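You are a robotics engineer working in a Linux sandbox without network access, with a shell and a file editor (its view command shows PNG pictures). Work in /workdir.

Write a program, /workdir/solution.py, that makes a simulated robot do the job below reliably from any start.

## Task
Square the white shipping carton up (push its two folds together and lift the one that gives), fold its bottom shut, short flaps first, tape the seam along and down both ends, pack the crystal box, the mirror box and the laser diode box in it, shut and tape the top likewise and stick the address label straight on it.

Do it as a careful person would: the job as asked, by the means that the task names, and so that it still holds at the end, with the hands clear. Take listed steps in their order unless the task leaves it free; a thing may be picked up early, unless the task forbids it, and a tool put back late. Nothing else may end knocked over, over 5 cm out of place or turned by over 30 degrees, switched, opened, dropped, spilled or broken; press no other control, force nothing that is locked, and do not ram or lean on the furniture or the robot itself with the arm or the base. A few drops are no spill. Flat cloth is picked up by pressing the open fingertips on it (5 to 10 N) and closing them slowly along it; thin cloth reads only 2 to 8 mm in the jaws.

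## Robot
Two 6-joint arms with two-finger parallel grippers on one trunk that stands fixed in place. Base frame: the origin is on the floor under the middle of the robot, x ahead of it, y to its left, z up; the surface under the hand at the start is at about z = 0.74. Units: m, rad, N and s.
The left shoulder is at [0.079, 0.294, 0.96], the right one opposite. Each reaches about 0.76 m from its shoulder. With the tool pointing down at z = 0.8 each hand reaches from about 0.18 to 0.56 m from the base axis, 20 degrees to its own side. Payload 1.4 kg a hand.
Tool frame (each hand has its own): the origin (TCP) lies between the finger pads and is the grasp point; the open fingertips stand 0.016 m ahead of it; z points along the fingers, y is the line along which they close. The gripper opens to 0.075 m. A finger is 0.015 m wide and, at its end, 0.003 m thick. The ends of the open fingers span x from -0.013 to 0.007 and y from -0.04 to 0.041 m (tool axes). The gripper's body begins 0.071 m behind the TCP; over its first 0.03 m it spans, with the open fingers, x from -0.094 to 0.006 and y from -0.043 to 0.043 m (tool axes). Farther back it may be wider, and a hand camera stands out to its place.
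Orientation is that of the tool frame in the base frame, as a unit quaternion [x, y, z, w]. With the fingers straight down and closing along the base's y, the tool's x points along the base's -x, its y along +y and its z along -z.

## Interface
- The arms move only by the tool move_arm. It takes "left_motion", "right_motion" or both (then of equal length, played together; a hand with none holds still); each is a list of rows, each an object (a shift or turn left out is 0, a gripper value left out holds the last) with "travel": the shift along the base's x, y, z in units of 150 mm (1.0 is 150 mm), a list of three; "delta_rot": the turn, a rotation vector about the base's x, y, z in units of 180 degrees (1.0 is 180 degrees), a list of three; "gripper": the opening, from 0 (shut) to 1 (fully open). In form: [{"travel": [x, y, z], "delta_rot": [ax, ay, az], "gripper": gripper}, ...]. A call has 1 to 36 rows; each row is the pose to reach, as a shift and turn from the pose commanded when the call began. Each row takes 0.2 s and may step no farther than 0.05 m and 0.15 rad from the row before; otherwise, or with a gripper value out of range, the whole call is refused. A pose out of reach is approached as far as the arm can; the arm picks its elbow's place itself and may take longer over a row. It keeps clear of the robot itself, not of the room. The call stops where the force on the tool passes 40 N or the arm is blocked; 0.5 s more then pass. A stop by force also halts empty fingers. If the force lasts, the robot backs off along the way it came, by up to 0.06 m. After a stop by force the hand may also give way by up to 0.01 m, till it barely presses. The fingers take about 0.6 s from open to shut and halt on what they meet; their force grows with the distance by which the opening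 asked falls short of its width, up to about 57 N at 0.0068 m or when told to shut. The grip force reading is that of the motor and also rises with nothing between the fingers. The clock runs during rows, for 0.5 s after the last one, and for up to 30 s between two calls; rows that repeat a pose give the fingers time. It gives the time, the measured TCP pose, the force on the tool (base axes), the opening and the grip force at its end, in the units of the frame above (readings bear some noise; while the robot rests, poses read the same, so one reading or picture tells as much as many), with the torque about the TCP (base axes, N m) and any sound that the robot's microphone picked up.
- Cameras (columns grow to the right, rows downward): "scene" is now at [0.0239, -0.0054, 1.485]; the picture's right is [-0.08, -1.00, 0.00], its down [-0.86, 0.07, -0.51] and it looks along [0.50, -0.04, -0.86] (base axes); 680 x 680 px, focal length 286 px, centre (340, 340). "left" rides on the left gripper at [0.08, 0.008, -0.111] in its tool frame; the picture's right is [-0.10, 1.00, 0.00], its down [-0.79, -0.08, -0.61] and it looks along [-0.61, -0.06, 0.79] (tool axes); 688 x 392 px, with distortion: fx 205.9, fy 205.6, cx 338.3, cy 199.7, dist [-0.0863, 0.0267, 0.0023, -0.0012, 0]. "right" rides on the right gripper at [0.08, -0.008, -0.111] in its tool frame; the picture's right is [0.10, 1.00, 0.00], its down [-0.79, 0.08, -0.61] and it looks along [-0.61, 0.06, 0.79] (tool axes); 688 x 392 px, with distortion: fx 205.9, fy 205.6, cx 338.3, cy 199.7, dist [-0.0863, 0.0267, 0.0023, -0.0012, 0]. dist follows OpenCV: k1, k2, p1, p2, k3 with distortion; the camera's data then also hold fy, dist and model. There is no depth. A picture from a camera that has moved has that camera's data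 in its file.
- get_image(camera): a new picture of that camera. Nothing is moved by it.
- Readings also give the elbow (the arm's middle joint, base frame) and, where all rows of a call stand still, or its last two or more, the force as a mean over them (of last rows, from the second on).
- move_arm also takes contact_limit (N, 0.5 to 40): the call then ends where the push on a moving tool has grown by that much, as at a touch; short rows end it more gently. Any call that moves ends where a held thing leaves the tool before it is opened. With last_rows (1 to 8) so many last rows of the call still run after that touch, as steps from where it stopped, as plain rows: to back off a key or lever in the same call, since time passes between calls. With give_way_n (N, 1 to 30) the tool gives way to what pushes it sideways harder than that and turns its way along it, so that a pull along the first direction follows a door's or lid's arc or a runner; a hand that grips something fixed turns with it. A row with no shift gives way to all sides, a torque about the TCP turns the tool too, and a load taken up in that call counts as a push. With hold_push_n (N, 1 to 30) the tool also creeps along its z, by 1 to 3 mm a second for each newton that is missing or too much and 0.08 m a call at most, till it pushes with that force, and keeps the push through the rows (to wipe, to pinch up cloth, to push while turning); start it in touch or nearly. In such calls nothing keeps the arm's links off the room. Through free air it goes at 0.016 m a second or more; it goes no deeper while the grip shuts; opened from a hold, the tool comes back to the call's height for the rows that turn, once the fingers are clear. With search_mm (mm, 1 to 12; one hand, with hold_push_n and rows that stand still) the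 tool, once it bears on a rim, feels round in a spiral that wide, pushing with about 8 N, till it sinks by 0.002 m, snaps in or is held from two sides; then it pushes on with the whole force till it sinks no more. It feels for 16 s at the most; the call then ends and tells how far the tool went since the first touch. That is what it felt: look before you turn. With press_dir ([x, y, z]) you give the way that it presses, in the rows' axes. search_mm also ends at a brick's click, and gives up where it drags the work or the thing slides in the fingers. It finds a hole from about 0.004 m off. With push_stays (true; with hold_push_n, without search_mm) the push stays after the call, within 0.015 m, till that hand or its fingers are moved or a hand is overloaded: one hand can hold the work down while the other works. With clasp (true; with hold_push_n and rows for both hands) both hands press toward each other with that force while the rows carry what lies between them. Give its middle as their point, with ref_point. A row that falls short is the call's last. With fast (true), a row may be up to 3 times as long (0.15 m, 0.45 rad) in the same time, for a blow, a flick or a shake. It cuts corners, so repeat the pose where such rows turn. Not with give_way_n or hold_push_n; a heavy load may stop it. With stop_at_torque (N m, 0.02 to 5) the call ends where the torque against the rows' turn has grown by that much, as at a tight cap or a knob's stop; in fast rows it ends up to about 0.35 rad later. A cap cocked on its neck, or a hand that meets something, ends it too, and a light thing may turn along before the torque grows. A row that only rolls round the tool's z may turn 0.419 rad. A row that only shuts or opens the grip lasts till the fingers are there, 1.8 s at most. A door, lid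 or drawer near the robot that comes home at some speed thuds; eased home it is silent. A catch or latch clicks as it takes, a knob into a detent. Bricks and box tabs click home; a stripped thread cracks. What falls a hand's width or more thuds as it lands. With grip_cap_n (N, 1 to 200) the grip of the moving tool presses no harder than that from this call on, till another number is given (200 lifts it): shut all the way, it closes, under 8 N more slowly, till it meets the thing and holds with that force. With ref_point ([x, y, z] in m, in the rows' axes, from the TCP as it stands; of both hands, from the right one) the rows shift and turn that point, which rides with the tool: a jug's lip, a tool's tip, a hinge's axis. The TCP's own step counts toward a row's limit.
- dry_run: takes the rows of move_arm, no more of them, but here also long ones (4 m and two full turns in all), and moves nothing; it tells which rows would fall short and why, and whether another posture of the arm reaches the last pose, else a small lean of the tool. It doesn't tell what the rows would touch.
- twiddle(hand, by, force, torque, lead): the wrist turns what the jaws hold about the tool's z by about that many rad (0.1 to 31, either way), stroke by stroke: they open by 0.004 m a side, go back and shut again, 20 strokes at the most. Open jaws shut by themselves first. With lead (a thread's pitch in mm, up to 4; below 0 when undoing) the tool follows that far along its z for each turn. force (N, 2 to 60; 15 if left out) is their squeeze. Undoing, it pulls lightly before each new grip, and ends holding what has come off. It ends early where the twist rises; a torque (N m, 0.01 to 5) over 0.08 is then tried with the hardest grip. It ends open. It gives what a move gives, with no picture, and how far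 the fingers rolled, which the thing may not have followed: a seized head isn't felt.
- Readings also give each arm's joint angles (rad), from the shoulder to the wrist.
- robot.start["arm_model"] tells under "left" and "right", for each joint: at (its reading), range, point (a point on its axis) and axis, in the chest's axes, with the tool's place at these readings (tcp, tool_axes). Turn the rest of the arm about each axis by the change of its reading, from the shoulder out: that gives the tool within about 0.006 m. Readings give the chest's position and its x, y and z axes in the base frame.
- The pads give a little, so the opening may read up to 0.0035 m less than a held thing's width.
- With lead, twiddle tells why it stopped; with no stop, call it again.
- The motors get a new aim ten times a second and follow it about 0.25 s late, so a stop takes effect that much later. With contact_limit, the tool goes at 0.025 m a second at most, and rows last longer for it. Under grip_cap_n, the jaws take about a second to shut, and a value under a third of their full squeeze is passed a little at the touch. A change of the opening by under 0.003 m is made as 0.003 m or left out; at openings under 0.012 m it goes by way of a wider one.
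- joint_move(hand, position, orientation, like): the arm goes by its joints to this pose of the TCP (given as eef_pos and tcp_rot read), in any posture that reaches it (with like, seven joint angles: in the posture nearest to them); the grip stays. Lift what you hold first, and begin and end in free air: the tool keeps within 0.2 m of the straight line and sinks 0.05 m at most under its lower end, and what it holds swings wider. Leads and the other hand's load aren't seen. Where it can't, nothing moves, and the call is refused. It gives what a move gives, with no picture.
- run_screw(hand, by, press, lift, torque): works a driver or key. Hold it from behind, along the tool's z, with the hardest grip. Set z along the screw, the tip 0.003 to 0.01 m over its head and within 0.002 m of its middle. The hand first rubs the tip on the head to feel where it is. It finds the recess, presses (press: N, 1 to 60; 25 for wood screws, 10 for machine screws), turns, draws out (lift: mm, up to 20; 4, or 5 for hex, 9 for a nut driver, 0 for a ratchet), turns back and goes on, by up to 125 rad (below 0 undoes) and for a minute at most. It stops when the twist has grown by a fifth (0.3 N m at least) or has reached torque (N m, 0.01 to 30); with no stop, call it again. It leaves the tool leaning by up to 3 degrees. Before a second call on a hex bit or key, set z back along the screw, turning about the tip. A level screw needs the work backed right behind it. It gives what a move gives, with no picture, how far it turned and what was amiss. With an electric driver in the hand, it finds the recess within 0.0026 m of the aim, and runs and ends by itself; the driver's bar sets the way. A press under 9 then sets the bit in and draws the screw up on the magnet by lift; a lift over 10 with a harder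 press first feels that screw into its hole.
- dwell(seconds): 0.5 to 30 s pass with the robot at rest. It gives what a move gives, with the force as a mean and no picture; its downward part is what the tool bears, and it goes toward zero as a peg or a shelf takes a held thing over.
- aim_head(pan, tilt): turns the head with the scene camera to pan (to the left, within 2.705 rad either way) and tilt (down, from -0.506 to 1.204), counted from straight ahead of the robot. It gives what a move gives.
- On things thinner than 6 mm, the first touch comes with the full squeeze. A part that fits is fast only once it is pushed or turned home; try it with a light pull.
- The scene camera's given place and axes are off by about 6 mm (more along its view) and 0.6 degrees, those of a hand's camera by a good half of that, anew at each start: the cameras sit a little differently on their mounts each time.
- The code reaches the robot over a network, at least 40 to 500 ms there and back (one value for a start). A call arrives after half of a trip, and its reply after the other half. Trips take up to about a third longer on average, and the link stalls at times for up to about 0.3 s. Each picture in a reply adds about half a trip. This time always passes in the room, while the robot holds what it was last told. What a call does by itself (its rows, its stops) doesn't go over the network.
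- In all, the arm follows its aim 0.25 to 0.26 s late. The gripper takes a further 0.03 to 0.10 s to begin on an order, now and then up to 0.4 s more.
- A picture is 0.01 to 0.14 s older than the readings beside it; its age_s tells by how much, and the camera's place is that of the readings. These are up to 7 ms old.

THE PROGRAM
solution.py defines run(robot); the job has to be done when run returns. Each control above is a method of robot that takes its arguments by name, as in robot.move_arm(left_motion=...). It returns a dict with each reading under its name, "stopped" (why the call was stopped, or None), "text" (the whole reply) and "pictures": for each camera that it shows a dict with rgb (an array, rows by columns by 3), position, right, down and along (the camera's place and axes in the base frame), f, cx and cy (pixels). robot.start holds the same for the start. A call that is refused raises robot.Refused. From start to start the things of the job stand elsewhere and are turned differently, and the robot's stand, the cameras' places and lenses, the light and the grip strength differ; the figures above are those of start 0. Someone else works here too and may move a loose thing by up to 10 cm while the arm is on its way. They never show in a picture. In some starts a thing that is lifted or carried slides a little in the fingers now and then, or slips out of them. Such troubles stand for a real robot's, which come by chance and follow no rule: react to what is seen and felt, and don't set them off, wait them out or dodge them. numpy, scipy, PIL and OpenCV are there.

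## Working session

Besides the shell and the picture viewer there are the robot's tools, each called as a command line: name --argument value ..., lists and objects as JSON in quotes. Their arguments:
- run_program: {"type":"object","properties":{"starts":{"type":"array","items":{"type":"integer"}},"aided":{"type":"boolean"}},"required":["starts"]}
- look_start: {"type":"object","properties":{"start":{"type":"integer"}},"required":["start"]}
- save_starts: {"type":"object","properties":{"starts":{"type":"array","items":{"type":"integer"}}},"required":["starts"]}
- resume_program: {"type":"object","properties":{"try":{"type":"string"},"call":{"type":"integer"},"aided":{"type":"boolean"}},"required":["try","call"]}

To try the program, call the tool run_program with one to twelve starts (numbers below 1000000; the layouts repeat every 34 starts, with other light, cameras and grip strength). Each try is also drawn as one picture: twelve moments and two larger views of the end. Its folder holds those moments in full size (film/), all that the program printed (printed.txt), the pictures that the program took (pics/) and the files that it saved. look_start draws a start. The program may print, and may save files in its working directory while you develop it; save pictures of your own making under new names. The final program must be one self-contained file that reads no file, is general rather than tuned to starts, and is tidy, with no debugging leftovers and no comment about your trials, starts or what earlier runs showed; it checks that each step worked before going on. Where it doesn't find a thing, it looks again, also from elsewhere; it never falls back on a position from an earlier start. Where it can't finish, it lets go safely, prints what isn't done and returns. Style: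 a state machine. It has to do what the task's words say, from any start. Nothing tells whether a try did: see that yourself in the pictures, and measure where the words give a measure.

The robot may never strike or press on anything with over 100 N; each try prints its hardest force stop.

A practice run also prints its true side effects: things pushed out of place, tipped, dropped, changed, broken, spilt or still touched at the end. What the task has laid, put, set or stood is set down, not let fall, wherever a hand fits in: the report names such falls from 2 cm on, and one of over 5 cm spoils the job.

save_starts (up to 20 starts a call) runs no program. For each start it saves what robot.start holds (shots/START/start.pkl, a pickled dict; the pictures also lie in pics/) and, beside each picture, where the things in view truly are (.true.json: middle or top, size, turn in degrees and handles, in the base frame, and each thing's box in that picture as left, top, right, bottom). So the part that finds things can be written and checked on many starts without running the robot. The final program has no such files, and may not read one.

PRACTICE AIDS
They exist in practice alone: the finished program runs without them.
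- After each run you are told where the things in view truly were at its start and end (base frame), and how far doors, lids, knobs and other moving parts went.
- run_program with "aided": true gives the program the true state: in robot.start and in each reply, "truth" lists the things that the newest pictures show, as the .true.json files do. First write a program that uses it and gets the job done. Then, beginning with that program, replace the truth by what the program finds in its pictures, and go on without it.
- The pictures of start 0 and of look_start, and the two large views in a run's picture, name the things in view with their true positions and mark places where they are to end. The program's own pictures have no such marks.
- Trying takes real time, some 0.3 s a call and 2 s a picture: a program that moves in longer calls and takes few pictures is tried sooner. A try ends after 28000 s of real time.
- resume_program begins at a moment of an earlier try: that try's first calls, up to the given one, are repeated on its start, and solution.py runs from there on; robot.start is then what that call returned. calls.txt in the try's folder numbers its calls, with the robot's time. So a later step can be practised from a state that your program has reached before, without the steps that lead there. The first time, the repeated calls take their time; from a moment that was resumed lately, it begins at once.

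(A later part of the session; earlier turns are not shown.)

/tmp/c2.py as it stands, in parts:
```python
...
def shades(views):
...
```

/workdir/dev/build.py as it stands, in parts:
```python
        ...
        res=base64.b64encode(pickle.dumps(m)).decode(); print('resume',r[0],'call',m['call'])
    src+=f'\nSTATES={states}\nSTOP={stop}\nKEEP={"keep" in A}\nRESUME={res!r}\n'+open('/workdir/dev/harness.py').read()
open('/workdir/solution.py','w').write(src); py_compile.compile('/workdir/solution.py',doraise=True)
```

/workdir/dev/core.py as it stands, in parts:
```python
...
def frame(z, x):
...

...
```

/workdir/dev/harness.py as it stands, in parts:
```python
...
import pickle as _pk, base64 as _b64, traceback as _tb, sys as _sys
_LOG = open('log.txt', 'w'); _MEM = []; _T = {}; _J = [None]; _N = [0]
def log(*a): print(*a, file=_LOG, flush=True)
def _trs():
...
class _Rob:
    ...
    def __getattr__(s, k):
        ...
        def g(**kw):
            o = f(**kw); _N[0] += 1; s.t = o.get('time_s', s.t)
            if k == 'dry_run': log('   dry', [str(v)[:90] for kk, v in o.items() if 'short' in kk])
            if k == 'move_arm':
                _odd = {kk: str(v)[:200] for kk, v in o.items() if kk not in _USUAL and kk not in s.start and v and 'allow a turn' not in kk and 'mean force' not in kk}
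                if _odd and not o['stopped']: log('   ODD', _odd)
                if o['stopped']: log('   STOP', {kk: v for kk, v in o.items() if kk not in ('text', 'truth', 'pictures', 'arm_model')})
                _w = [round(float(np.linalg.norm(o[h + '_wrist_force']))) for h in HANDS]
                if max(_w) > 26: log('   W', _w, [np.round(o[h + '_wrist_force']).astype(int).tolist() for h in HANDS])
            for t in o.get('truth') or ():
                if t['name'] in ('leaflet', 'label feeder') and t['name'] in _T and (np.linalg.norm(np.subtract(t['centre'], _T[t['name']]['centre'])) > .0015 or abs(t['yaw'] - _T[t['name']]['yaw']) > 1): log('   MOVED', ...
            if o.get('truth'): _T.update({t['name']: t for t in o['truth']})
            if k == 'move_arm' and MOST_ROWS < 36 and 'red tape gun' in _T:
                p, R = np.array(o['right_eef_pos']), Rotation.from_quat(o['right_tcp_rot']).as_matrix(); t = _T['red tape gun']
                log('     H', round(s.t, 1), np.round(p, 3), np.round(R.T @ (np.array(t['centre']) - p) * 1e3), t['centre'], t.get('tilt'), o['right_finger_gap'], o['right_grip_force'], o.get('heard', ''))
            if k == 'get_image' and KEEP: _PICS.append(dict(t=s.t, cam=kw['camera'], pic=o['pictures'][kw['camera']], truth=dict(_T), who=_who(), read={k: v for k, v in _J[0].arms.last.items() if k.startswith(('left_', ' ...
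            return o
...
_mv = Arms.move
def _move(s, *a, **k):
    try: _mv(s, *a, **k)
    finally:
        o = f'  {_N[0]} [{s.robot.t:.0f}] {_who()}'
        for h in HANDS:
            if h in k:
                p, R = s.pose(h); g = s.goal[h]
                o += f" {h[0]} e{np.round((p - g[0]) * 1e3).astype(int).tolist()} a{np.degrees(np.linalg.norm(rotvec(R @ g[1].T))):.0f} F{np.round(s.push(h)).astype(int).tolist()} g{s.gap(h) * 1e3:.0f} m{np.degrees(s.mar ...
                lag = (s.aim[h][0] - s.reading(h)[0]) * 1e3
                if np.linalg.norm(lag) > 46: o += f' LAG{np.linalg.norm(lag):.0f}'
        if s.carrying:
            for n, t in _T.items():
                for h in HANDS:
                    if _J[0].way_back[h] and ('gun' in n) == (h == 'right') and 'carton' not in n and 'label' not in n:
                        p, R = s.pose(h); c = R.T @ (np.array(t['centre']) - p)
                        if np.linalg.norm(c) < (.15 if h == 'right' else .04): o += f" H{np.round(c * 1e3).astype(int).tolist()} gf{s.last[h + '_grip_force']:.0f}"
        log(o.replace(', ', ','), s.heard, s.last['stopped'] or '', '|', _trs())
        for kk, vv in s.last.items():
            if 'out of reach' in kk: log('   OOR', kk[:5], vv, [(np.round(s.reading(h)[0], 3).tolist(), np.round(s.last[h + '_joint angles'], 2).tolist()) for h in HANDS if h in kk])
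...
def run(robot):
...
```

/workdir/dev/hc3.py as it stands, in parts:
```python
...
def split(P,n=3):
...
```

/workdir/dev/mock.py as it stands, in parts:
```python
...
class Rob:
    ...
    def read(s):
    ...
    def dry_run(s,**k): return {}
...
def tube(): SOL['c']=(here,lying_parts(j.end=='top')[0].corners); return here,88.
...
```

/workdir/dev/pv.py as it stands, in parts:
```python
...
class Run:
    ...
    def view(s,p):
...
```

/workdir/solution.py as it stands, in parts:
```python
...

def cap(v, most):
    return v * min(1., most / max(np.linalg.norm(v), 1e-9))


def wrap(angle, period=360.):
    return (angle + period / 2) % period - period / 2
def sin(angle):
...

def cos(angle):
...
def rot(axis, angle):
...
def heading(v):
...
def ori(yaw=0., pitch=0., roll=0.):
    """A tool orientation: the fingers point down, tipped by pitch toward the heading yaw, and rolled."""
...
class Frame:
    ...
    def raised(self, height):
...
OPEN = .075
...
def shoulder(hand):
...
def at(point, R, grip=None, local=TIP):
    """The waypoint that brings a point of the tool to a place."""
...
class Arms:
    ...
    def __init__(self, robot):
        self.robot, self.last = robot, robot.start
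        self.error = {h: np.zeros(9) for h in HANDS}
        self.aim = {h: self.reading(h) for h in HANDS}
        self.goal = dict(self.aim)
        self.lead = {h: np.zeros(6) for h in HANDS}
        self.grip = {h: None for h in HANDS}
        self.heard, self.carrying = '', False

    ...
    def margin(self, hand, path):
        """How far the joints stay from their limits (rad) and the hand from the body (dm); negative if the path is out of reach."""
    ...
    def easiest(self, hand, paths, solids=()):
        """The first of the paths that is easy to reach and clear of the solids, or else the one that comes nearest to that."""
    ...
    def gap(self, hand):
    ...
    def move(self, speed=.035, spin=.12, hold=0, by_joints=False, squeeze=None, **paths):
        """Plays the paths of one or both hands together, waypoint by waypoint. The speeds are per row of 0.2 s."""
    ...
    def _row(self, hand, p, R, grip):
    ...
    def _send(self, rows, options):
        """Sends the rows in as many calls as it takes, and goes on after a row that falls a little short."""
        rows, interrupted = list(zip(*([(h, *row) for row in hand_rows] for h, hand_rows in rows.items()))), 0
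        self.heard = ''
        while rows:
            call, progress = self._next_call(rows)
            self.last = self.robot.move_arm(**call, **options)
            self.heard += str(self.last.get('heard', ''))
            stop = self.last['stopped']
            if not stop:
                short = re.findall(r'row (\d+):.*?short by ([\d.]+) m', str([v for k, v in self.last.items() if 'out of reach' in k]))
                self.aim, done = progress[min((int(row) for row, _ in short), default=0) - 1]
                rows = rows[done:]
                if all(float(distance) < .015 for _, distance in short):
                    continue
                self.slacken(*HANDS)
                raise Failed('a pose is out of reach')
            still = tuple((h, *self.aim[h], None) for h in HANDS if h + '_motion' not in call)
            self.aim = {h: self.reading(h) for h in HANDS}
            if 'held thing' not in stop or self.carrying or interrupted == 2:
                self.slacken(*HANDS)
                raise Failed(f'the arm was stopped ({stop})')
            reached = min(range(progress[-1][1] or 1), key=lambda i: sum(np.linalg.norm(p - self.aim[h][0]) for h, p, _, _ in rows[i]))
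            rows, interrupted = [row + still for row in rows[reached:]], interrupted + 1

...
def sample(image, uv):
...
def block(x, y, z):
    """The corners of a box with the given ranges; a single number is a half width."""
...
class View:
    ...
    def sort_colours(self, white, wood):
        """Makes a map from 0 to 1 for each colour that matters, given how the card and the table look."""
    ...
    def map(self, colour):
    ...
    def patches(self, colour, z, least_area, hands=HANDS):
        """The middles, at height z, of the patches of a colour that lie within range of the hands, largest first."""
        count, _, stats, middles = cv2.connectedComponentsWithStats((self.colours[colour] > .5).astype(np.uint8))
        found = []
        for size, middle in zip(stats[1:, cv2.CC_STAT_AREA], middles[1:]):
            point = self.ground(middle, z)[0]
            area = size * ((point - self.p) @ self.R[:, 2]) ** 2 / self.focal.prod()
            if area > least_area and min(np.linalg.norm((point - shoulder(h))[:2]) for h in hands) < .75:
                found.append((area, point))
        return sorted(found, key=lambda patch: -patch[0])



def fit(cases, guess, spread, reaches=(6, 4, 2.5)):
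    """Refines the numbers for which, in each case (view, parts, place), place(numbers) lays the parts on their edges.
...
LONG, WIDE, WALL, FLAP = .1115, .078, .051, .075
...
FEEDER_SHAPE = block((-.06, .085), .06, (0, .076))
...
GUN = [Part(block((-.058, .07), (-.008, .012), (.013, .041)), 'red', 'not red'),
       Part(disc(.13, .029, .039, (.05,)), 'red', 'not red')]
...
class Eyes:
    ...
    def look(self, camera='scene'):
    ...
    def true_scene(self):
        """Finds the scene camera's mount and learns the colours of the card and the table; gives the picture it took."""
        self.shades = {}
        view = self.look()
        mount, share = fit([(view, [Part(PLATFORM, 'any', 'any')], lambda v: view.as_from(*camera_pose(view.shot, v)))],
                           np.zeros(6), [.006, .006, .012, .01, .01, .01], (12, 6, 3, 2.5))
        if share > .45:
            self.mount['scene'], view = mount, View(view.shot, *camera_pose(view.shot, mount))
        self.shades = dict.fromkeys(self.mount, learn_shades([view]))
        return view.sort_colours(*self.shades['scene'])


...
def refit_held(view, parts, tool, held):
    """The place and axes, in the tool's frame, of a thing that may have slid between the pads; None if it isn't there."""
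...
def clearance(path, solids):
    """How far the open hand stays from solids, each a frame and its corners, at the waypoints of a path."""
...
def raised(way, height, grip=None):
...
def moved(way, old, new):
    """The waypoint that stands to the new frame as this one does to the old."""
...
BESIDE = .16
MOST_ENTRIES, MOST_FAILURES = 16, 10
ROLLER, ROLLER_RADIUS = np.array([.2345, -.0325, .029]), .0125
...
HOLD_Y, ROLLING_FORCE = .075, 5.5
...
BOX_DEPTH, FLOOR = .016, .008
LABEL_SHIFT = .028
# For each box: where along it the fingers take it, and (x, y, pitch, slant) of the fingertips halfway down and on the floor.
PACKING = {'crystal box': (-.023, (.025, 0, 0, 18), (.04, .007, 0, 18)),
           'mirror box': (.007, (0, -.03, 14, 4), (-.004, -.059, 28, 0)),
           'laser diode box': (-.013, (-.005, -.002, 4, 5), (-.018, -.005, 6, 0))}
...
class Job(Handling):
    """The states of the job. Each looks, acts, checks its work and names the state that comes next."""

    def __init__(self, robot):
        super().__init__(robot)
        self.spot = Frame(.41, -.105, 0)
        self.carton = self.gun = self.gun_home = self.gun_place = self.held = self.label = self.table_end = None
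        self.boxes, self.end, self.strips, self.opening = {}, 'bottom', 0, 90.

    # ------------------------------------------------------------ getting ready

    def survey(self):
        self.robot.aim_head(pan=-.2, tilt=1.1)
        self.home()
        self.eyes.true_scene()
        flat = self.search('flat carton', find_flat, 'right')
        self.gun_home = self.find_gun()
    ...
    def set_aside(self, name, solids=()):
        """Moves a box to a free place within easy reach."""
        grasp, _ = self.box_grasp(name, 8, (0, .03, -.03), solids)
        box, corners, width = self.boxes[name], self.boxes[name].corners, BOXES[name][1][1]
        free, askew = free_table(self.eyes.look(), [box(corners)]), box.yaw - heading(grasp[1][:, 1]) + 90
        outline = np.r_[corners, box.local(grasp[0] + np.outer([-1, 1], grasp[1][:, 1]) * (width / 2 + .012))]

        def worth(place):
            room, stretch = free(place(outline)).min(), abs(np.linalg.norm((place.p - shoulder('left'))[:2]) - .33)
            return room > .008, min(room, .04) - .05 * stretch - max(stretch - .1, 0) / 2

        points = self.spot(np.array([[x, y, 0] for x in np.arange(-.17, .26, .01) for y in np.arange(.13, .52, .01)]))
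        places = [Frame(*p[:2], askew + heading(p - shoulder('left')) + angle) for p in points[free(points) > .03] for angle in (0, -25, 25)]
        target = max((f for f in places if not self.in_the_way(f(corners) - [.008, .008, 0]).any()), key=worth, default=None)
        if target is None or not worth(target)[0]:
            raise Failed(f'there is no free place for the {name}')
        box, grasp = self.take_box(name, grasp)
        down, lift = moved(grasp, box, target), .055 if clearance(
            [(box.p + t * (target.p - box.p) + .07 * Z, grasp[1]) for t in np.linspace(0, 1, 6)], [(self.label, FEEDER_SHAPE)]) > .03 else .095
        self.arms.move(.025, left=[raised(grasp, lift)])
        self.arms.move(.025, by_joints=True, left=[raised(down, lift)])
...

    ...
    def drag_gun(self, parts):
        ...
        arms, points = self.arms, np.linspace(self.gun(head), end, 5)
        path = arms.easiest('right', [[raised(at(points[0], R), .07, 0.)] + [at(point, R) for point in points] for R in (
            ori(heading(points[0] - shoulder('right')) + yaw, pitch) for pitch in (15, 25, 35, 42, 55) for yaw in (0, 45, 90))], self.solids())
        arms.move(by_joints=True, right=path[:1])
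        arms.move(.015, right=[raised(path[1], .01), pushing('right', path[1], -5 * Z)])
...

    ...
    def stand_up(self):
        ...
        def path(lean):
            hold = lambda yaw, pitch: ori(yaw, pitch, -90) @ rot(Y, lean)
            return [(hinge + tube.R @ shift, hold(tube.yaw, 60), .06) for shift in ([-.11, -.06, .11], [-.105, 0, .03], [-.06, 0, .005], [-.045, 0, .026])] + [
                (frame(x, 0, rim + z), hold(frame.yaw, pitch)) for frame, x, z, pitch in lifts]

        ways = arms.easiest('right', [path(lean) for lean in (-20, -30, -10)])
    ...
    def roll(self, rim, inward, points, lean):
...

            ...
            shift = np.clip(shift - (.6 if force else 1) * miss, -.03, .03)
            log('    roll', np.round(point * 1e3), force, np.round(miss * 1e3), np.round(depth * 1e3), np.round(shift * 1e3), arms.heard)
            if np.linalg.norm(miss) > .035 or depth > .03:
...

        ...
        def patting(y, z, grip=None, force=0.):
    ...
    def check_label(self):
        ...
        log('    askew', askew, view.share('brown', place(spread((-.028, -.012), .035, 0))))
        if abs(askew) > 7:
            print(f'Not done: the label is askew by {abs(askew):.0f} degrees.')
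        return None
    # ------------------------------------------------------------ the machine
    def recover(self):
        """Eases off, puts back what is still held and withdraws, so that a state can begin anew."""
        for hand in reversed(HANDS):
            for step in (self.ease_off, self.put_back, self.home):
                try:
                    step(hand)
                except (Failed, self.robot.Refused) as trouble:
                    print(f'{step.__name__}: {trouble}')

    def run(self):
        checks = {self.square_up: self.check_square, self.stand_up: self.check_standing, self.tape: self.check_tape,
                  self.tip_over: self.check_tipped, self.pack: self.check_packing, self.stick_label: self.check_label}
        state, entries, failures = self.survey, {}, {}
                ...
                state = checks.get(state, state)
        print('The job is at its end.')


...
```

View /tmp/t.png

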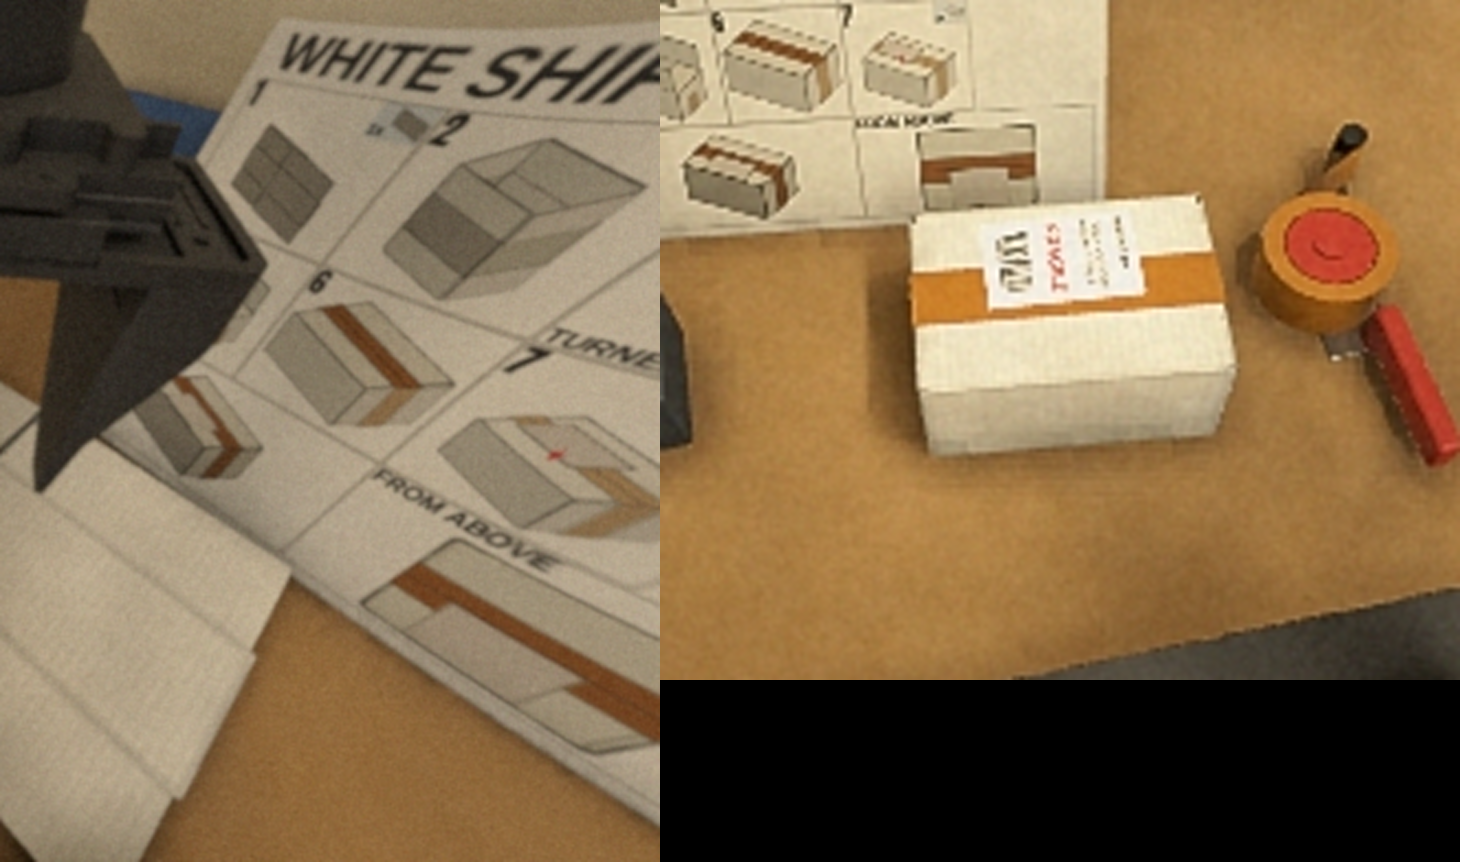

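```bash
cd /workdir; python3 -m black --version 2>&1 | tail -1; cat src/*.py | awk '{n=length($0); if(n>120)a++; if(n>130)b++; if(n>140)c++; if(n>150)d++} END{print NR,a,b,c,d}'; grep -n "log(" src/*.py | grep -v "np.log" | cut -c1-90; cat > dev/unused.py <<'E'
import ast,sys,collections
src=open('/workdir/solution.py').read(); T=ast.parse(src)
loads=collections.Counter(n.id for n in ast.walk(T) if isinstance(n,ast.Name) and isinstance(n.ctx,ast.Load))
attrs=collections.Counter(n.attr for n in ast.walk(T) if isinstance(n,ast.Attribute) and isinstance(n.ctx,ast.Load))
for n in T.body:
    if isinstance(n,(ast.FunctionDef,ast.ClassDef)) and not loads[n.name]: print('unused',n.name)
    if isinstance(n,ast.Assign):
        for x in ast.walk(n):
            if isinstance(x,ast.Name) and isinstance(x.ctx,ast.Store) and not loads[x.id]: print('unused',x.id)
    if isinstance(n,ast.ClassDef):
        for m in n.body:
            if isinstance(m,ast.FunctionDef) and not attrs[m.name] and not m.name.startswith('__'): print('unused method',m.name)
for n in ast.walk(T):
    if isinstance(n,ast.Attribute) and isinstance(n.ctx,ast.Store) and not attrs[n.attr]: print('unused attr',n.attr)
    if isinstance(n,ast.FunctionDef):
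        L={x.id for x in ast.walk(n) if isinstance(x,ast.Name) and isinstance(x.ctx,ast.Load)}
        for v in {x.id for x in ast.walk(n) if isinstance(x,ast.Name) and isinstance(x.ctx,ast.Store)}|{a.arg for a in n.args.args}:
            if v not in L and v not in('_','self'): print('unused local',n.name,v)
import builtins
defined={x.id for x in ast.walk(T) if isinstance(x,ast.Name) and isinstance(x.ctx,ast.Store)}|{x.name for x in ast.walk(T) if isinstance(x,(ast.FunctionDef,ast.ClassDef,ast.ExceptHandler))}|{x.arg for x in ast.walk(T) if isinstance(x,ast.arg)}|{(a.asname or a.name) for x in ast.walk(T) if isinstance(x,(ast.Import,ast.ImportFrom)) for a in x.names}|set(dir(builtins))
print('undefined',set(loads)-defined)
E
python3 dev/build.py final; python3 dev/unused.py; for c in white grey dark wood bare tape brown red green blue any; do echo -n "$c:$(grep -c "'$c'\|'not $c'" solution.py) "; done; cp -r src /tmp/src_before_tidy; cp -r src dev/src_166
```

```text
python3.13: No module named black
1852 115 53 21 7
src/40_things.py:118:        log('    trued', hand, share, self.shades[hand], self.shades[
src/62_setup.py:292:        log('    follow', np.round(pose, 3), share)
src/64_tape.py:45:        log('    held', self.held and (np.round(self.held[0] * 1e3), np.
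src/64_tape.py:65:            log('    roll', np.round(point * 1e3), force, np.round(miss 
src/64_tape.py:107:        log('    taped', seam, wall)
src/64_tape.py:167:        log('    room', room)
src/64_tape.py:236:        log('    bright', before, brightness())
src/64_tape.py:279:        log('    askew', askew, view.share('brown', place(spread((-.028
unused cap
unused run
unused local patches count
undefined {'log'}
white:11 grey:2 dark:3 wood:10 bare:2 tape:2 brown:6 red:7 green:2 blue:2 any:3 
```

```bash
cd /workdir; grep -n "" src/*.py | awk -F: '{l=$0; sub(/^[^:]*:[^:]*:/,"",l); if(length(l)>130) print substr($1,5,2)":"$2":"l}' | grep -v "  log("
```

```text
20:51:        """How far the joints stay from their limits (rad) and the hand from the body (dm); negative if the path is out of reach."""
20:69:        return not any('fall short' in key for key in self.robot.dry_run(**{hand + '_motion': [self._row(hand, *pose, OPEN) for pose in poses]}))
20:127:        row = {'travel': ((p - self.aim[hand][0]) / .15).tolist(), 'delta_rot': (rotvec(R @ self.aim[hand][1].T) / np.pi).tolist()}
20:131:        """The motions for one call, with steps put in where a row would be too long; and, after each step, the aims and the rows done."""
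20:153:                short = re.findall(r'row (\d+):.*?short by ([\d.]+) m', str([v for k, v in self.last.items() if 'out of reach' in k]))
20:165:            reached = min(range(progress[-1][1] or 1), key=lambda i: sum(np.linalg.norm(p - self.aim[h][0]) for h, p, _, _ in rows[i]))
20:197:        """At rest in free air the hands are aimed just their leads beyond where they are; this clears what a stop has left over."""
30:164:                    score += (sample(soft[part.inside], uv - gap * normals) * sample(soft[part.outside], uv + gap * normals)).sum(1)
40:13:HAND_LINE = np.array([(.095, 0, -.1), (.095, .02, -.1), (.006, .043, -.1), (.006, .064, -.055), (.006, .05, -.02), (.007, .041, .016),
40:23:                  Part(np.array([[.058, .012, .055], [.058, -.04, .055], [.155, -.04, .055], [.232, .035, .055]]), 'grey', 'not grey')]
40:60:        return [Part(np.r_[block(WIDE, LONG - .001, (0, rim)), block(WIDE - .003, LONG - .003, (rim + FLAP - .001,))], 'white', 'wood')]
40:246:    values, share = max((fit([(view, parts, place)], [0, 0, 0, 0, pivot, 0], [.01, .002, .008, .02, .15, .02], (16, 10, 6, 4, 2.5))
60:38:    return outward * (abs(outward) @ [WIDE - .0015, LONG, 0] - r * sin(angle) + off * cos(angle)) + Z * (r * cos(angle) + off * sin(angle))
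62:50:        """A grasp across a box's width, at one of these distances behind its middle, with the left hand tipped along it by about pitch.
62:56:        ways = [(box.R @ rot(Z, angle), along, *lean) for lean in sorted(np.ndindex(5, 5), key=lambda k: np.hypot(k[0] - 2, 1.5 * (k[1] - 2)))
62:57:                for along in np.clip(alongs, .015 - length / 2, length / 2 - .015) for angle in range(0, 360, 90 if length == width else 180)]
62:58:        grasps = [at(box(0, 0, height - BOX_DEPTH) - along * R[:, 0], R @ rot(X, 7 * (side - 2)) @ ori(0, pitch + 9 * (ahead - 2)))
62:60:        solids = [*solids, (self.label, FEEDER_SHAPE)] + [(other, other.corners) for other in self.boxes.values() if other is not box]
62:74:        """The frame, drawn toward the robot till a rectangle of these half sizes clears a feeder behind it, also while it turns by sweep."""
62:75:        feeder = np.concatenate([self.label(np.linspace(part.corners, part.corners[:, None], 12).reshape(-1, 3)) for part in FEEDER])
62:102:        places = [Frame(*p[:2], askew + heading(p - shoulder('left')) + angle) for p in points[free(points) > .03] for angle in (0, -25, 25)]
62:108:            [(box.p + t * (target.p - box.p) + .07 * Z, grasp[1]) for t in np.linspace(0, 1, 6)], [(self.label, FEEDER_SHAPE)]) > .03 else .095
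62:134:            ori(heading(points[0] - shoulder('right')) + yaw, pitch) for pitch in (15, 25, 35, 42, 55) for yaw in (0, 45, 90))], self.solids())
62:151:        """The easiest of these paths with the gun, each from a grasp upward and on. Where there is none, the gun is dragged nearer."""
62:152:        if self.gun_place and not any(self.arms.margin('right', path) > -.02 and clearance(path[:2], self.solids()) > 0 for path in paths):
62:166:        path = self.gun_path(parts, [[tipped(side, 0, R), raised(tipped(side, 0, R), .08), tipped(side, 25, R), tipped(side, 50, R)] for side, R in holds])
62:181:        path = arms.easiest('right', [[(f(.25 - .27 * sin(a), 0, z + .27 * cos(a)), ori(f.yaw + 90 * (1 - facing), facing * pitch))
62:182:                                       for a, z, pitch in ((35, .1, 20), (20, .06, 35), (20, .022, 35), (40, .022, 30), (60, .025, 25), (75, .027, 20), (90, .028, 15))]
62:193:        """The places over which the gun gets to a target. To or from the robot's side it is turned back there, where its nose has room."""
62:198:        """Grips the gun's handle, to lay it at the target later, with the hand camera toward its tail or, for taping, its head."""
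62:229:        """Picks a place clear of the carton, where the hand can take the gun the way it is held for taping, and lays the gun there.
62:266:        arms.track(9., 2, .01, **{h: [(p + arms.pose(h)[0] - path[1][0], R) for p, R, _ in path[1:]] for h, path in paths.items()})
62:284:        self.carton, self.opening = self.search('carton', lambda view: find_carton(view, self.carton, RIM[self.end], flaps, loose), 'right')
62:290:        pose, share = max((fit([(view, parts, lambda v: Frame(*v))], [*self.carton(0, y)[:2], self.carton.yaw], [.006, .015, 2], (8, 6, 4, 2.5))
62:317:            return {h: [(frame(x - s * WIDE * sin(opening), s * (WIDE * cos(opening) + apart), z), frame.R @ ori(0, pitch, 90 * s) @ rot(Y, -25), grip)]
62:362:                arms.move(.01, hold=1, left=[stop(floor, .85 * force, tilt)], right=[pushing('right', lift(opening, 0, -.003), force * tube.R[:, 1])])
62:370:        arms.move(.015, .1, right=[lift(85, .015, -.016, -.015, 27)] + [lift(87, .015, -.016, -.015, 27, a) for a in (-60, -30, 0)])
62:382:        arms.move(.008, hold=5, right=[pushing('right', on_top(tube, a, inward), tube.R @ [0, 3, -8], LEFT_TIP) for a in (100, 110, 120, 130, 136)])
62:405:        lifts = [(pivot, -.06, max(.055, .2 - rim), 40), (pivot, -.02, .115, 15), (pivot, .045, .088, 14), (place, .066, .06, 12), (place, .066, .12, 22)]
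62:409:            return [(hinge + tube.R @ shift, hold(tube.yaw, 60), .06) for shift in ([-.11, -.06, .11], [-.105, 0, .03], [-.06, 0, .005], [-.045, 0, .026])] + [
62:450:            arms.move(.015, **{hand: [raised(poke(rim, hand, 85), .01), raised(poke(rim, hand, 55), .045), poke(rim, hand, 20, .06)],
62:497:        self.bend(left=[pushing('left', tip('left', a), rim.R @ flap_force(-X, a) * min(a / 40 - .8, 1)) for a in (45, 60, 75, 93)])
62:498:        arms.move(.02, **{h: [tip(h, 72), tip(h, 42, .015), over(rim, h, (-.02 * s, .13 * s, .085), 45, lean=15)] for h, s in SIDE.items()})
64:44:        self.held = refit_held(self.eyes.look(), GUN, tool, self.held) or refit_held(self.eyes.look('right'), GUN, tool, self.held)
64:55:        steps = [(points[0], force) for force in (0, 0, 1.5, 2, 3.5, ROLLING_FORCE)] + [(point, ROLLING_FORCE) for point in points[1:]]
64:80:        via = [self.bearing_gun(way) for way in (raised(place, .03), raised(place, .1), (self.spot(.05, -.345, .27), ori(self.spot.yaw + 40, 34)))]
64:91:        arms.move(.012, .05, right=[off, self.roller(rim, (0, wall - .012, top + .01), 14), self.roller(rim, (0, wall - .014, -.005 - depth), 18)])
64:122:        stages = [Frame(*(rim.p + min(2 * t, 1) * (stand.p - rim.p))[:2], rim.yaw + t * (end - done), rim.p[2]) for t in np.linspace(0, 1, 12)]
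64:126:        arms.move(.015, **{h: [peg(stages[-1], h, s * outward, .014), raised(peg(stages[-1], h, s * outward, .014), .08)] for h, s in SIDE.items()})
64:195:        self.arms.move(.03, by_joints=True, hold=1, left=[in_carton(self.carton, -.01, .06, .245, 30, 15), in_carton(self.carton, -.01, -.03, .225, 36, 15)])
64:262:            arms.move(.008, right=[way for y in places for way in (patting(y, .012, grip), patting(y, .002), patting(y, 0, force=7),
```

```bash
cd /workdir; cat > /tmp/e.py <<'E'
import sys; sys.path.insert(0,'dev'); from ed import *
sub('''def cap(v, most):
    return v * min(1., most / max(np.linalg.norm(v), 1e-9))


''','')
sub("count, _, stats, middles = cv2","_, _, stats, middles = cv2")
sub('''        return sorted(found, key=lambda patch: -patch[0])



''','''        return sorted(found, key=lambda patch: -patch[0])


''')
sub("        self.heard, self.carrying = '', False","        self.carrying = False")
sub("        self.heard = ''\n","")
sub("            self.heard += str(self.last.get('heard', ''))\n","")
sub('''learns the colours of the card and the table; gives the picture it took."""''','''learns the colours of the card and the table."""''')
sub("        return view.sort_colours(*self.shades['scene'])\n","")
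sub('''        return not any('fall short' in key for key in self.robot.dry_run(**{hand + '_motion': [self._row(hand, *pose, OPEN) for pose in poses]}))''',
'''        reply = self.robot.dry_run(**{hand + '_motion': [self._row(hand, *pose, OPEN) for pose in poses]})
        return not any('fall short' in key for key in reply)''')
sub('''                short = re.findall(r'row (\\d+):.*?short by ([\\d.]+) m', str([v for k, v in self.last.items() if 'out of reach' in k]))''',
'''                remarks = str([text for key, text in self.last.items() if 'out of reach' in key])
                short = re.findall(r'row (\\d+):.*?short by ([\\d.]+) m', remarks)''')
sub('''                    score += (sample(soft[part.inside], uv - gap * normals) * sample(soft[part.outside], uv + gap * normals)).sum(1)''',
'''                    inside = sample(soft[part.inside], uv - gap * normals)
                    score += (inside * sample(soft[part.outside], uv + gap * normals)).sum(1)''')
sub('''    return outward * (abs(outward) @ [WIDE - .0015, LONG, 0] - r * sin(angle) + off * cos(angle)) + Z * (r * cos(angle) + off * sin(angle))''',
'''    hinge = abs(outward) @ [WIDE - .0015, LONG, 0]
    return outward * (hinge - r * sin(angle) + off * cos(angle)) + Z * (r * cos(angle) + off * sin(angle))''')
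sub('''        ways = [(box.R @ rot(Z, angle), along, *lean) for lean in sorted(np.ndindex(5, 5), key=lambda k: np.hypot(k[0] - 2, 1.5 * (k[1] - 2)))
                for along in np.clip(alongs, .015 - length / 2, length / 2 - .015) for angle in range(0, 360, 90 if length == width else 180)]
        grasps = [at(box(0, 0, height - BOX_DEPTH) - along * R[:, 0], R @ rot(X, 7 * (side - 2)) @ ori(0, pitch + 9 * (ahead - 2)))
                  for R, along, side, ahead in ways]
        solids = [*solids, (self.label, FEEDER_SHAPE)] + [(other, other.corners) for other in self.boxes.values() if other is not box]
''','''        leans = sorted(product(range(-2, 3), repeat=2), key=lambda lean: np.hypot(lean[0], 1.5 * lean[1]))
        alongs = np.clip(alongs, .015 - length / 2, length / 2 - .015)
        turns = [box.R @ rot(Z, angle) for angle in range(0, 360, 90 if length == width else 180)]
        grasps = [at(box(0, 0, height - BOX_DEPTH) - along * R[:, 0], R @ rot(X, 7 * side) @ ori(0, pitch + 9 * ahead))
                  for (side, ahead), along, R in product(leans, alongs, turns)]
        solids = [*solids, (self.label, FEEDER_SHAPE)]
        solids += [(other, other.corners) for other in self.boxes.values() if other is not box]
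''')
sub('''        down, lift = moved(grasp, box, target), .055 if clearance(
            [(box.p + t * (target.p - box.p) + .07 * Z, grasp[1]) for t in np.linspace(0, 1, 6)], [(self.label, FEEDER_SHAPE)]) > .03 else .095
''','''        low_way = [(point + .07 * Z, grasp[1]) for point in np.linspace(box.p, target.p, 6)]
        lift = .055 if clearance(low_way, [(self.label, FEEDER_SHAPE)]) > .03 else .095
        down = moved(grasp, box, target)
''')
sub('''        path = arms.easiest('right', [[raised(at(points[0], R), .07, 0.)] + [at(point, R) for point in points] for R in (
            ori(heading(points[0] - shoulder('right')) + yaw, pitch) for pitch in (15, 25, 35, 42, 55) for yaw in (0, 45, 90))], self.solids())
''','''        outward = heading(points[0] - shoulder('right'))
        holds = [ori(outward + yaw, pitch) for pitch in (15, 25, 35, 42, 55) for yaw in (0, 45, 90)]
        paths = [[raised(at(points[0], R), .07, 0.)] + [at(point, R) for point in points] for R in holds]
        path = arms.easiest('right', paths, self.solids())
''')
sub('''        if self.gun_place and not any(self.arms.margin('right', path) > -.02 and clearance(path[:2], self.solids()) > 0 for path in paths):
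''','''        def possible(path):
            return self.arms.margin('right', path) > -.02 and clearance(path[:2], self.solids()) > 0

        if self.gun_place and not any(map(possible, paths)):
''')
sub('''        path = arms.easiest('right', [[(f(.25 - .27 * sin(a), 0, z + .27 * cos(a)), ori(f.yaw + 90 * (1 - facing), facing * pitch))
                                       for a, z, pitch in ((35, .1, 20), (20, .06, 35), (20, .022, 35), (40, .022, 30), (60, .025, 25), (75, .027, 20), (90, .028, 15))]
                                      for f, room in places if room.min() > .9 * places[0][1].min()])
''','''        laying = ((35, .1, 20), (20, .06, 35), (20, .022, 35), (40, .022, 30), (60, .025, 25), (75, .027, 20), (90, .028, 15))
        paths = [[(f(.25 - .27 * sin(a), 0, z + .27 * cos(a)), ori(f.yaw + 90 * (1 - facing), facing * pitch)) for a, z, pitch in laying]
                 for f, room in places if room.min() > .9 * places[0][1].min()]
        path = arms.easiest('right', paths)
''')
sub('''            hold = lambda yaw, pitch: ori(yaw, pitch, -90) @ rot(Y, lean)
            return [(hinge + tube.R @ shift, hold(tube.yaw, 60), .06) for shift in ([-.11, -.06, .11], [-.105, 0, .03], [-.06, 0, .005], [-.045, 0, .026])] + [
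                (frame(x, 0, rim + z), hold(frame.yaw, pitch)) for frame, x, z, pitch in lifts]
''','''            return ([(hinge + tube.R @ shift, ori(tube.yaw, 60, -90) @ rot(Y, lean), .06) for shift in approach]
                    + [(frame(x, 0, rim + z), ori(frame.yaw, pitch, -90) @ rot(Y, lean)) for frame, x, z, pitch in lifts])
''')
sub('''        lifts = [(pivot, -.06,''','''        approach = ([-.11, -.06, .11], [-.105, 0, .03], [-.06, 0, .005], [-.045, 0, .026])
        lifts = [(pivot, -.06,''')
sub('''        self.held = refit_held(self.eyes.look(), GUN, tool, self.held) or refit_held(self.eyes.look('right'), GUN, tool, self.held)
''','''        self.held = (refit_held(self.eyes.look(), GUN, tool, self.held)
                     or refit_held(self.eyes.look('right'), GUN, tool, self.held))
''')
sub('''        steps = [(points[0], force) for force in (0, 0, 1.5, 2, 3.5, ROLLING_FORCE)] + [(point, ROLLING_FORCE) for point in points[1:]]
''','''        steps = [(points[0], force) for force in (0, 0, 1.5, 2, 3.5)] + [(point, ROLLING_FORCE) for point in points]
''')
sub(", np.round(shift * 1e3), arms.heard)",", np.round(shift * 1e3))")
sub('''            arms.move(.008, right=[way for y in places for way in (patting(y, .012, grip), patting(y, .002), patting(y, 0, force=7),
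                                                                  patting(y, 0, force=7), patting(y, .002), patting(y, .012))])
''','''            arms.move(.008, right=[patting(y, z, grip, force) for y in places for z, force in PAT])
''')
sub('''LABEL_SHIFT = .028
''','''LABEL_SHIFT = .028
# The heights and forces of one pat on the label.
PAT = ((.012, 0), (.002, 0), (0, 7), (0, 7), (.002, 0), (.012, 0))
''')
sub("MOST_ENTRIES, MOST_FAILURES = 16, 10","MOST_ENTRIES, MOST_FAILURES = 16, 10")
sub("for step in (self.ease_off, self.put_back, self.home):","for step in (self.ease_off, self.put_back, self.put_back, self.home):")
sub('''        """Eases off, puts back what is still held and withdraws, so that a state can begin anew."""''',
    '''        """Eases off, puts back what is still held (at a second try, if need be) and withdraws, so that a state can begin anew."""''')
sub('''    def run(self):
''','''    def run(self):
        """Goes from state to state. After a trouble, it takes up the failed state's check, which sees how far that got."""
''')
sub('''            except (Failed, self.robot.Refused) as trouble:
                print(f'{key[0]}: {trouble}')''','''            except (Failed, self.robot.Refused, ValueError, cv2.error) as trouble:
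                print(f'{key[0]}: {trouble}')''')
sub("""        print('The job is at its end.')
""","")
sub('''        if abs(askew) > 7:
            print(f'Not done: the label is askew by {abs(askew):.0f} degrees.')
        return None''','''        print('The job is done.' if abs(askew) <= 7 else f'Not done: the label is askew by {abs(askew):.0f} degrees.')
        return None''')
sub('''    """The states of the job. Each looks, acts, checks its work and names the state that comes next."""''',
'''    """The states of the job. Each looks, acts, checks its work and names the state that comes next.

    Setting up:  survey, make_room, clear_gun, slide_flat, square_up, stand_up
    The bottom:  fold_short_flaps, fold_long_flaps, tape, turn_carton, tape
    Packing:     tip_over, stand_up, pack (once for each box)
    The top:     fold_short_flaps, fold_long_flaps, tape, turn_carton, tape
    Finishing:   return_gun, stick_label
    """''')
E
python3 /tmp/e.py
python3 - <<'E'
import re
s=open('/workdir/dev/harness.py').read()
s=s.replace("            if k == 'dry_run':","            _H[0] += str(o.get('heard', '') or '')\n            if k == 'dry_run':").replace("_N = [0]\n","_N = [0]; _H = ['']\n",1).replace("    try: _mv(s, *a, **k)","    _H[0] = ''\n    try: _mv(s, *a, **k)").replace("s.heard,","_H[0],")
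open('/workdir/dev/harness.py','w').write(s)
E
cat > dev/fmt.py <<'E'
"""wraps long statements and docstrings, leaving the code as it is"""
import ast,io,tokenize,heapq,textwrap,re
W=120
def wrap_stmt(toks,ind):
    S=[t.string for t in toks]; gap=[0]
    for a,b in zip(toks,toks[1:]): gap.append(min(1,b.start[1]-a.end[1]) if a.end[0]==b.start[0] else int(a.string not in '([{' and b.string not in ')]}'))
    lam=[]; depth=0; infor=[]; D=[]; fs=0; block=[]
    for t in toks:
        D.append(depth); block.append(fs>0 or (infor and infor[-1]==depth))
        if t.type==tokenize.FSTRING_START: fs+=1
        if t.type==tokenize.FSTRING_END: fs-=1
        if t.type==tokenize.OP and t.string in '([{': depth+=1
        if t.type==tokenize.OP and t.string in ')]}': depth-=1
        if t.string in('for','lambda'): infor.append(depth)
        elif infor and infor[-1]==depth and t.string in('in',':'): infor.pop()
    def pen(i):
        if D[i]==0 or block[i] or S[i] in (')',']','}'): return None
        a,b=S[i-1],S[i]
        k=0 if b=='for' else 2 if a==',' and S[i+1:i+2]==['='] else 4 if a==',' else 3 if b in('if','else','and','or') else 9 if b in '+-' and gap[i] and gap[i+1] else 22 if a in '([{' else 14 if a==':' and gap[i] else 30 if b in '*@/' and gap[i] and gap[i+1] else None
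        return None if k is None else 20+k+9*D[i]**1.3
    Q=[(0,0,1,ind+len(S[0]),(ind+1,) if S[0] in '([{' else (),ind,' '*ind+S[0])]; seen=set(); n=0
    while Q:
        c,_,i,col,st,li,txt=heapq.heappop(Q)
        if i==len(S): return txt
        if (i,col,st) in seen: continue
        seen.add((i,col,st)); opts=[(c,col+gap[i],st,li,txt+' '*gap[i])]; p=pen(i)
        if p is not None:
            s2=st[:-1]+(li+4+4*(S[0] in('if','for','while','def') and li==ind),) if S[i-1] in '([{' else st
            opts.append((c+p+(W-col)*.02,s2[-1],s2,s2[-1],txt+'\n'+' '*s2[-1]))
        for c2,col2,s2,l2,t2 in opts:
            e=col2+len(S[i])
            if toks[i].type==tokenize.OP and S[i] in '([{': s2=s2+(e,)
            if toks[i].type==tokenize.OP and S[i] in ')]}': s2=s2[:-1]
            n+=1; heapq.heappush(Q,(c2+(1000 if e>W else 0),n,i+1,e,s2,l2,t2+S[i]))
def fmt(src):
    L=src.split('\n'); cur=[]; edits=[]
    for t in tokenize.generate_tokens(io.StringIO(src).readline):
        if t.type==tokenize.NEWLINE:
            a,b=cur[0].start[0]-1,cur[-1].end[0]
            if max(map(len,L[a:b]))>W and not (len(cur)==1 and cur[0].type==tokenize.STRING): edits.append((a,b,wrap_stmt(cur,cur[0].start[1])))
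            cur=[]
        elif t.type not in(tokenize.NL,tokenize.INDENT,tokenize.DEDENT,tokenize.COMMENT): cur.append(t)
    for a,b,new in reversed(edits): L[a:b]=[new]
    out='\n'.join(L); assert ast.dump(ast.parse(out))==ast.dump(ast.parse(src)); return out
E
python3 - <<'E'
s=open('/workdir/dev/build.py').read()
s=s.replace("open('/workdir/solution.py','w')","else:\n    sys.path.insert(0,'/workdir/dev'); from fmt import fmt\n    src=fmt(re.sub(r'(?m)^ +log\\(.*\\n','',src))\nopen('/workdir/solution.py','w')")
open('/workdir/dev/build.py','w').write(s)
E
python3 dev/build.py final; python3 dev/unused.py; wc -l solution.py; awk 'length>120{print NR": "$0}' solution.py
```

```text
unused run
undefined set()
1918 solution.py
179:         """The joint angles for a pose. Where it is out of reach, the orientation gives way before the fingertips' place."""
191:         """How far the joints stay from their limits (rad) and the hand from the body (dm); negative if the path is out of reach."""
196:         """The first of the paths that is easy to reach and clear of the solids, or else the one that comes nearest to that."""
273:         """The motions for one call, with steps put in where a row would be too long; and, after each step, the aims and the rows done."""
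341:         """At rest in free air the hands are aimed just their leads beyond where they are; this clears what a stop has left over."""
608:     """The tape gun's handle and roll as it stands on the roll, with its nose raised by pitch and its plate toward -y."""
668:         """Finds the arm's error and its camera's mount from how the landmarks and the fingers look from several poses."""
795:     """The frame of a thing that is expected at about this one, or None if it isn't there. Glare may wash its colour out."""
806:     """The place and axes, in the tool's frame, of a thing that may have slid between the pads; None if it isn't there."""
986: # For each box: where along it the fingers take it, and (x, y, pitch, slant) of the fingertips halfway down and on the floor.
1026:     """One fingertip on the short flap at the hand's end. It meets the upright flap at a low angle, at which its pad grips."""
1110:         """A grasp across a box's width, at one of these distances behind its middle, with the left hand tipped along it by about pitch.
1136:         """The frame, drawn toward the robot till a rectangle of these half sizes clears a feeder behind it, also while it turns by sweep."""
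1214:         """Places for the gun beside the carton, each with how well its roll, its handle and its nose are on bare table."""
1222:         """The easiest of these paths with the gun, each from a grasp upward and on. Where there is none, the gun is dragged nearer."""
1232:         """Grips the handle of the gun that stands on its roll and twists it past its balance, toward its plate if the arm can."""
1251:         """Lifts the fallen gun's handle in a light grip till the gun hangs from it, and lays it down on its other side."""
1272:         """The places over which the gun gets to a target. To or from the robot's side it is turned back there, where its nose has room."""
1277:         """Grips the gun's handle, to lay it at the target later, with the hand camera toward its tail or, for taping, its head."""
1309:         """Picks a place clear of the carton, where the hand can take the gun the way it is held for taping, and lays the gun there.
1397:         """Pinches both long flaps and draws the carton along by them; a loose one is drawn past square, since it springs back."""
1425:         """Pushes the folds together and lifts the right one, which gives; then swings one finger over the tube's top."""
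1550:         """The right hand holds the short flaps down while the far long one is bent in, and that one while the near one is."""
1648:         """Feels for a face with the roller, presses it on, and rolls it through the points, steering out what it misses them by.
1848:         """Lays the label's hanging end on the top; the right hand holds it there while the left lets go, and pats it down."""
1890:         """Eases off, puts back what is still held (at a second try, if need be) and withdraws, so that a state can begin anew."""
1899:         """Goes from state to state. After a trouble, it takes up the failed state's check, which sees how far that got."""
```

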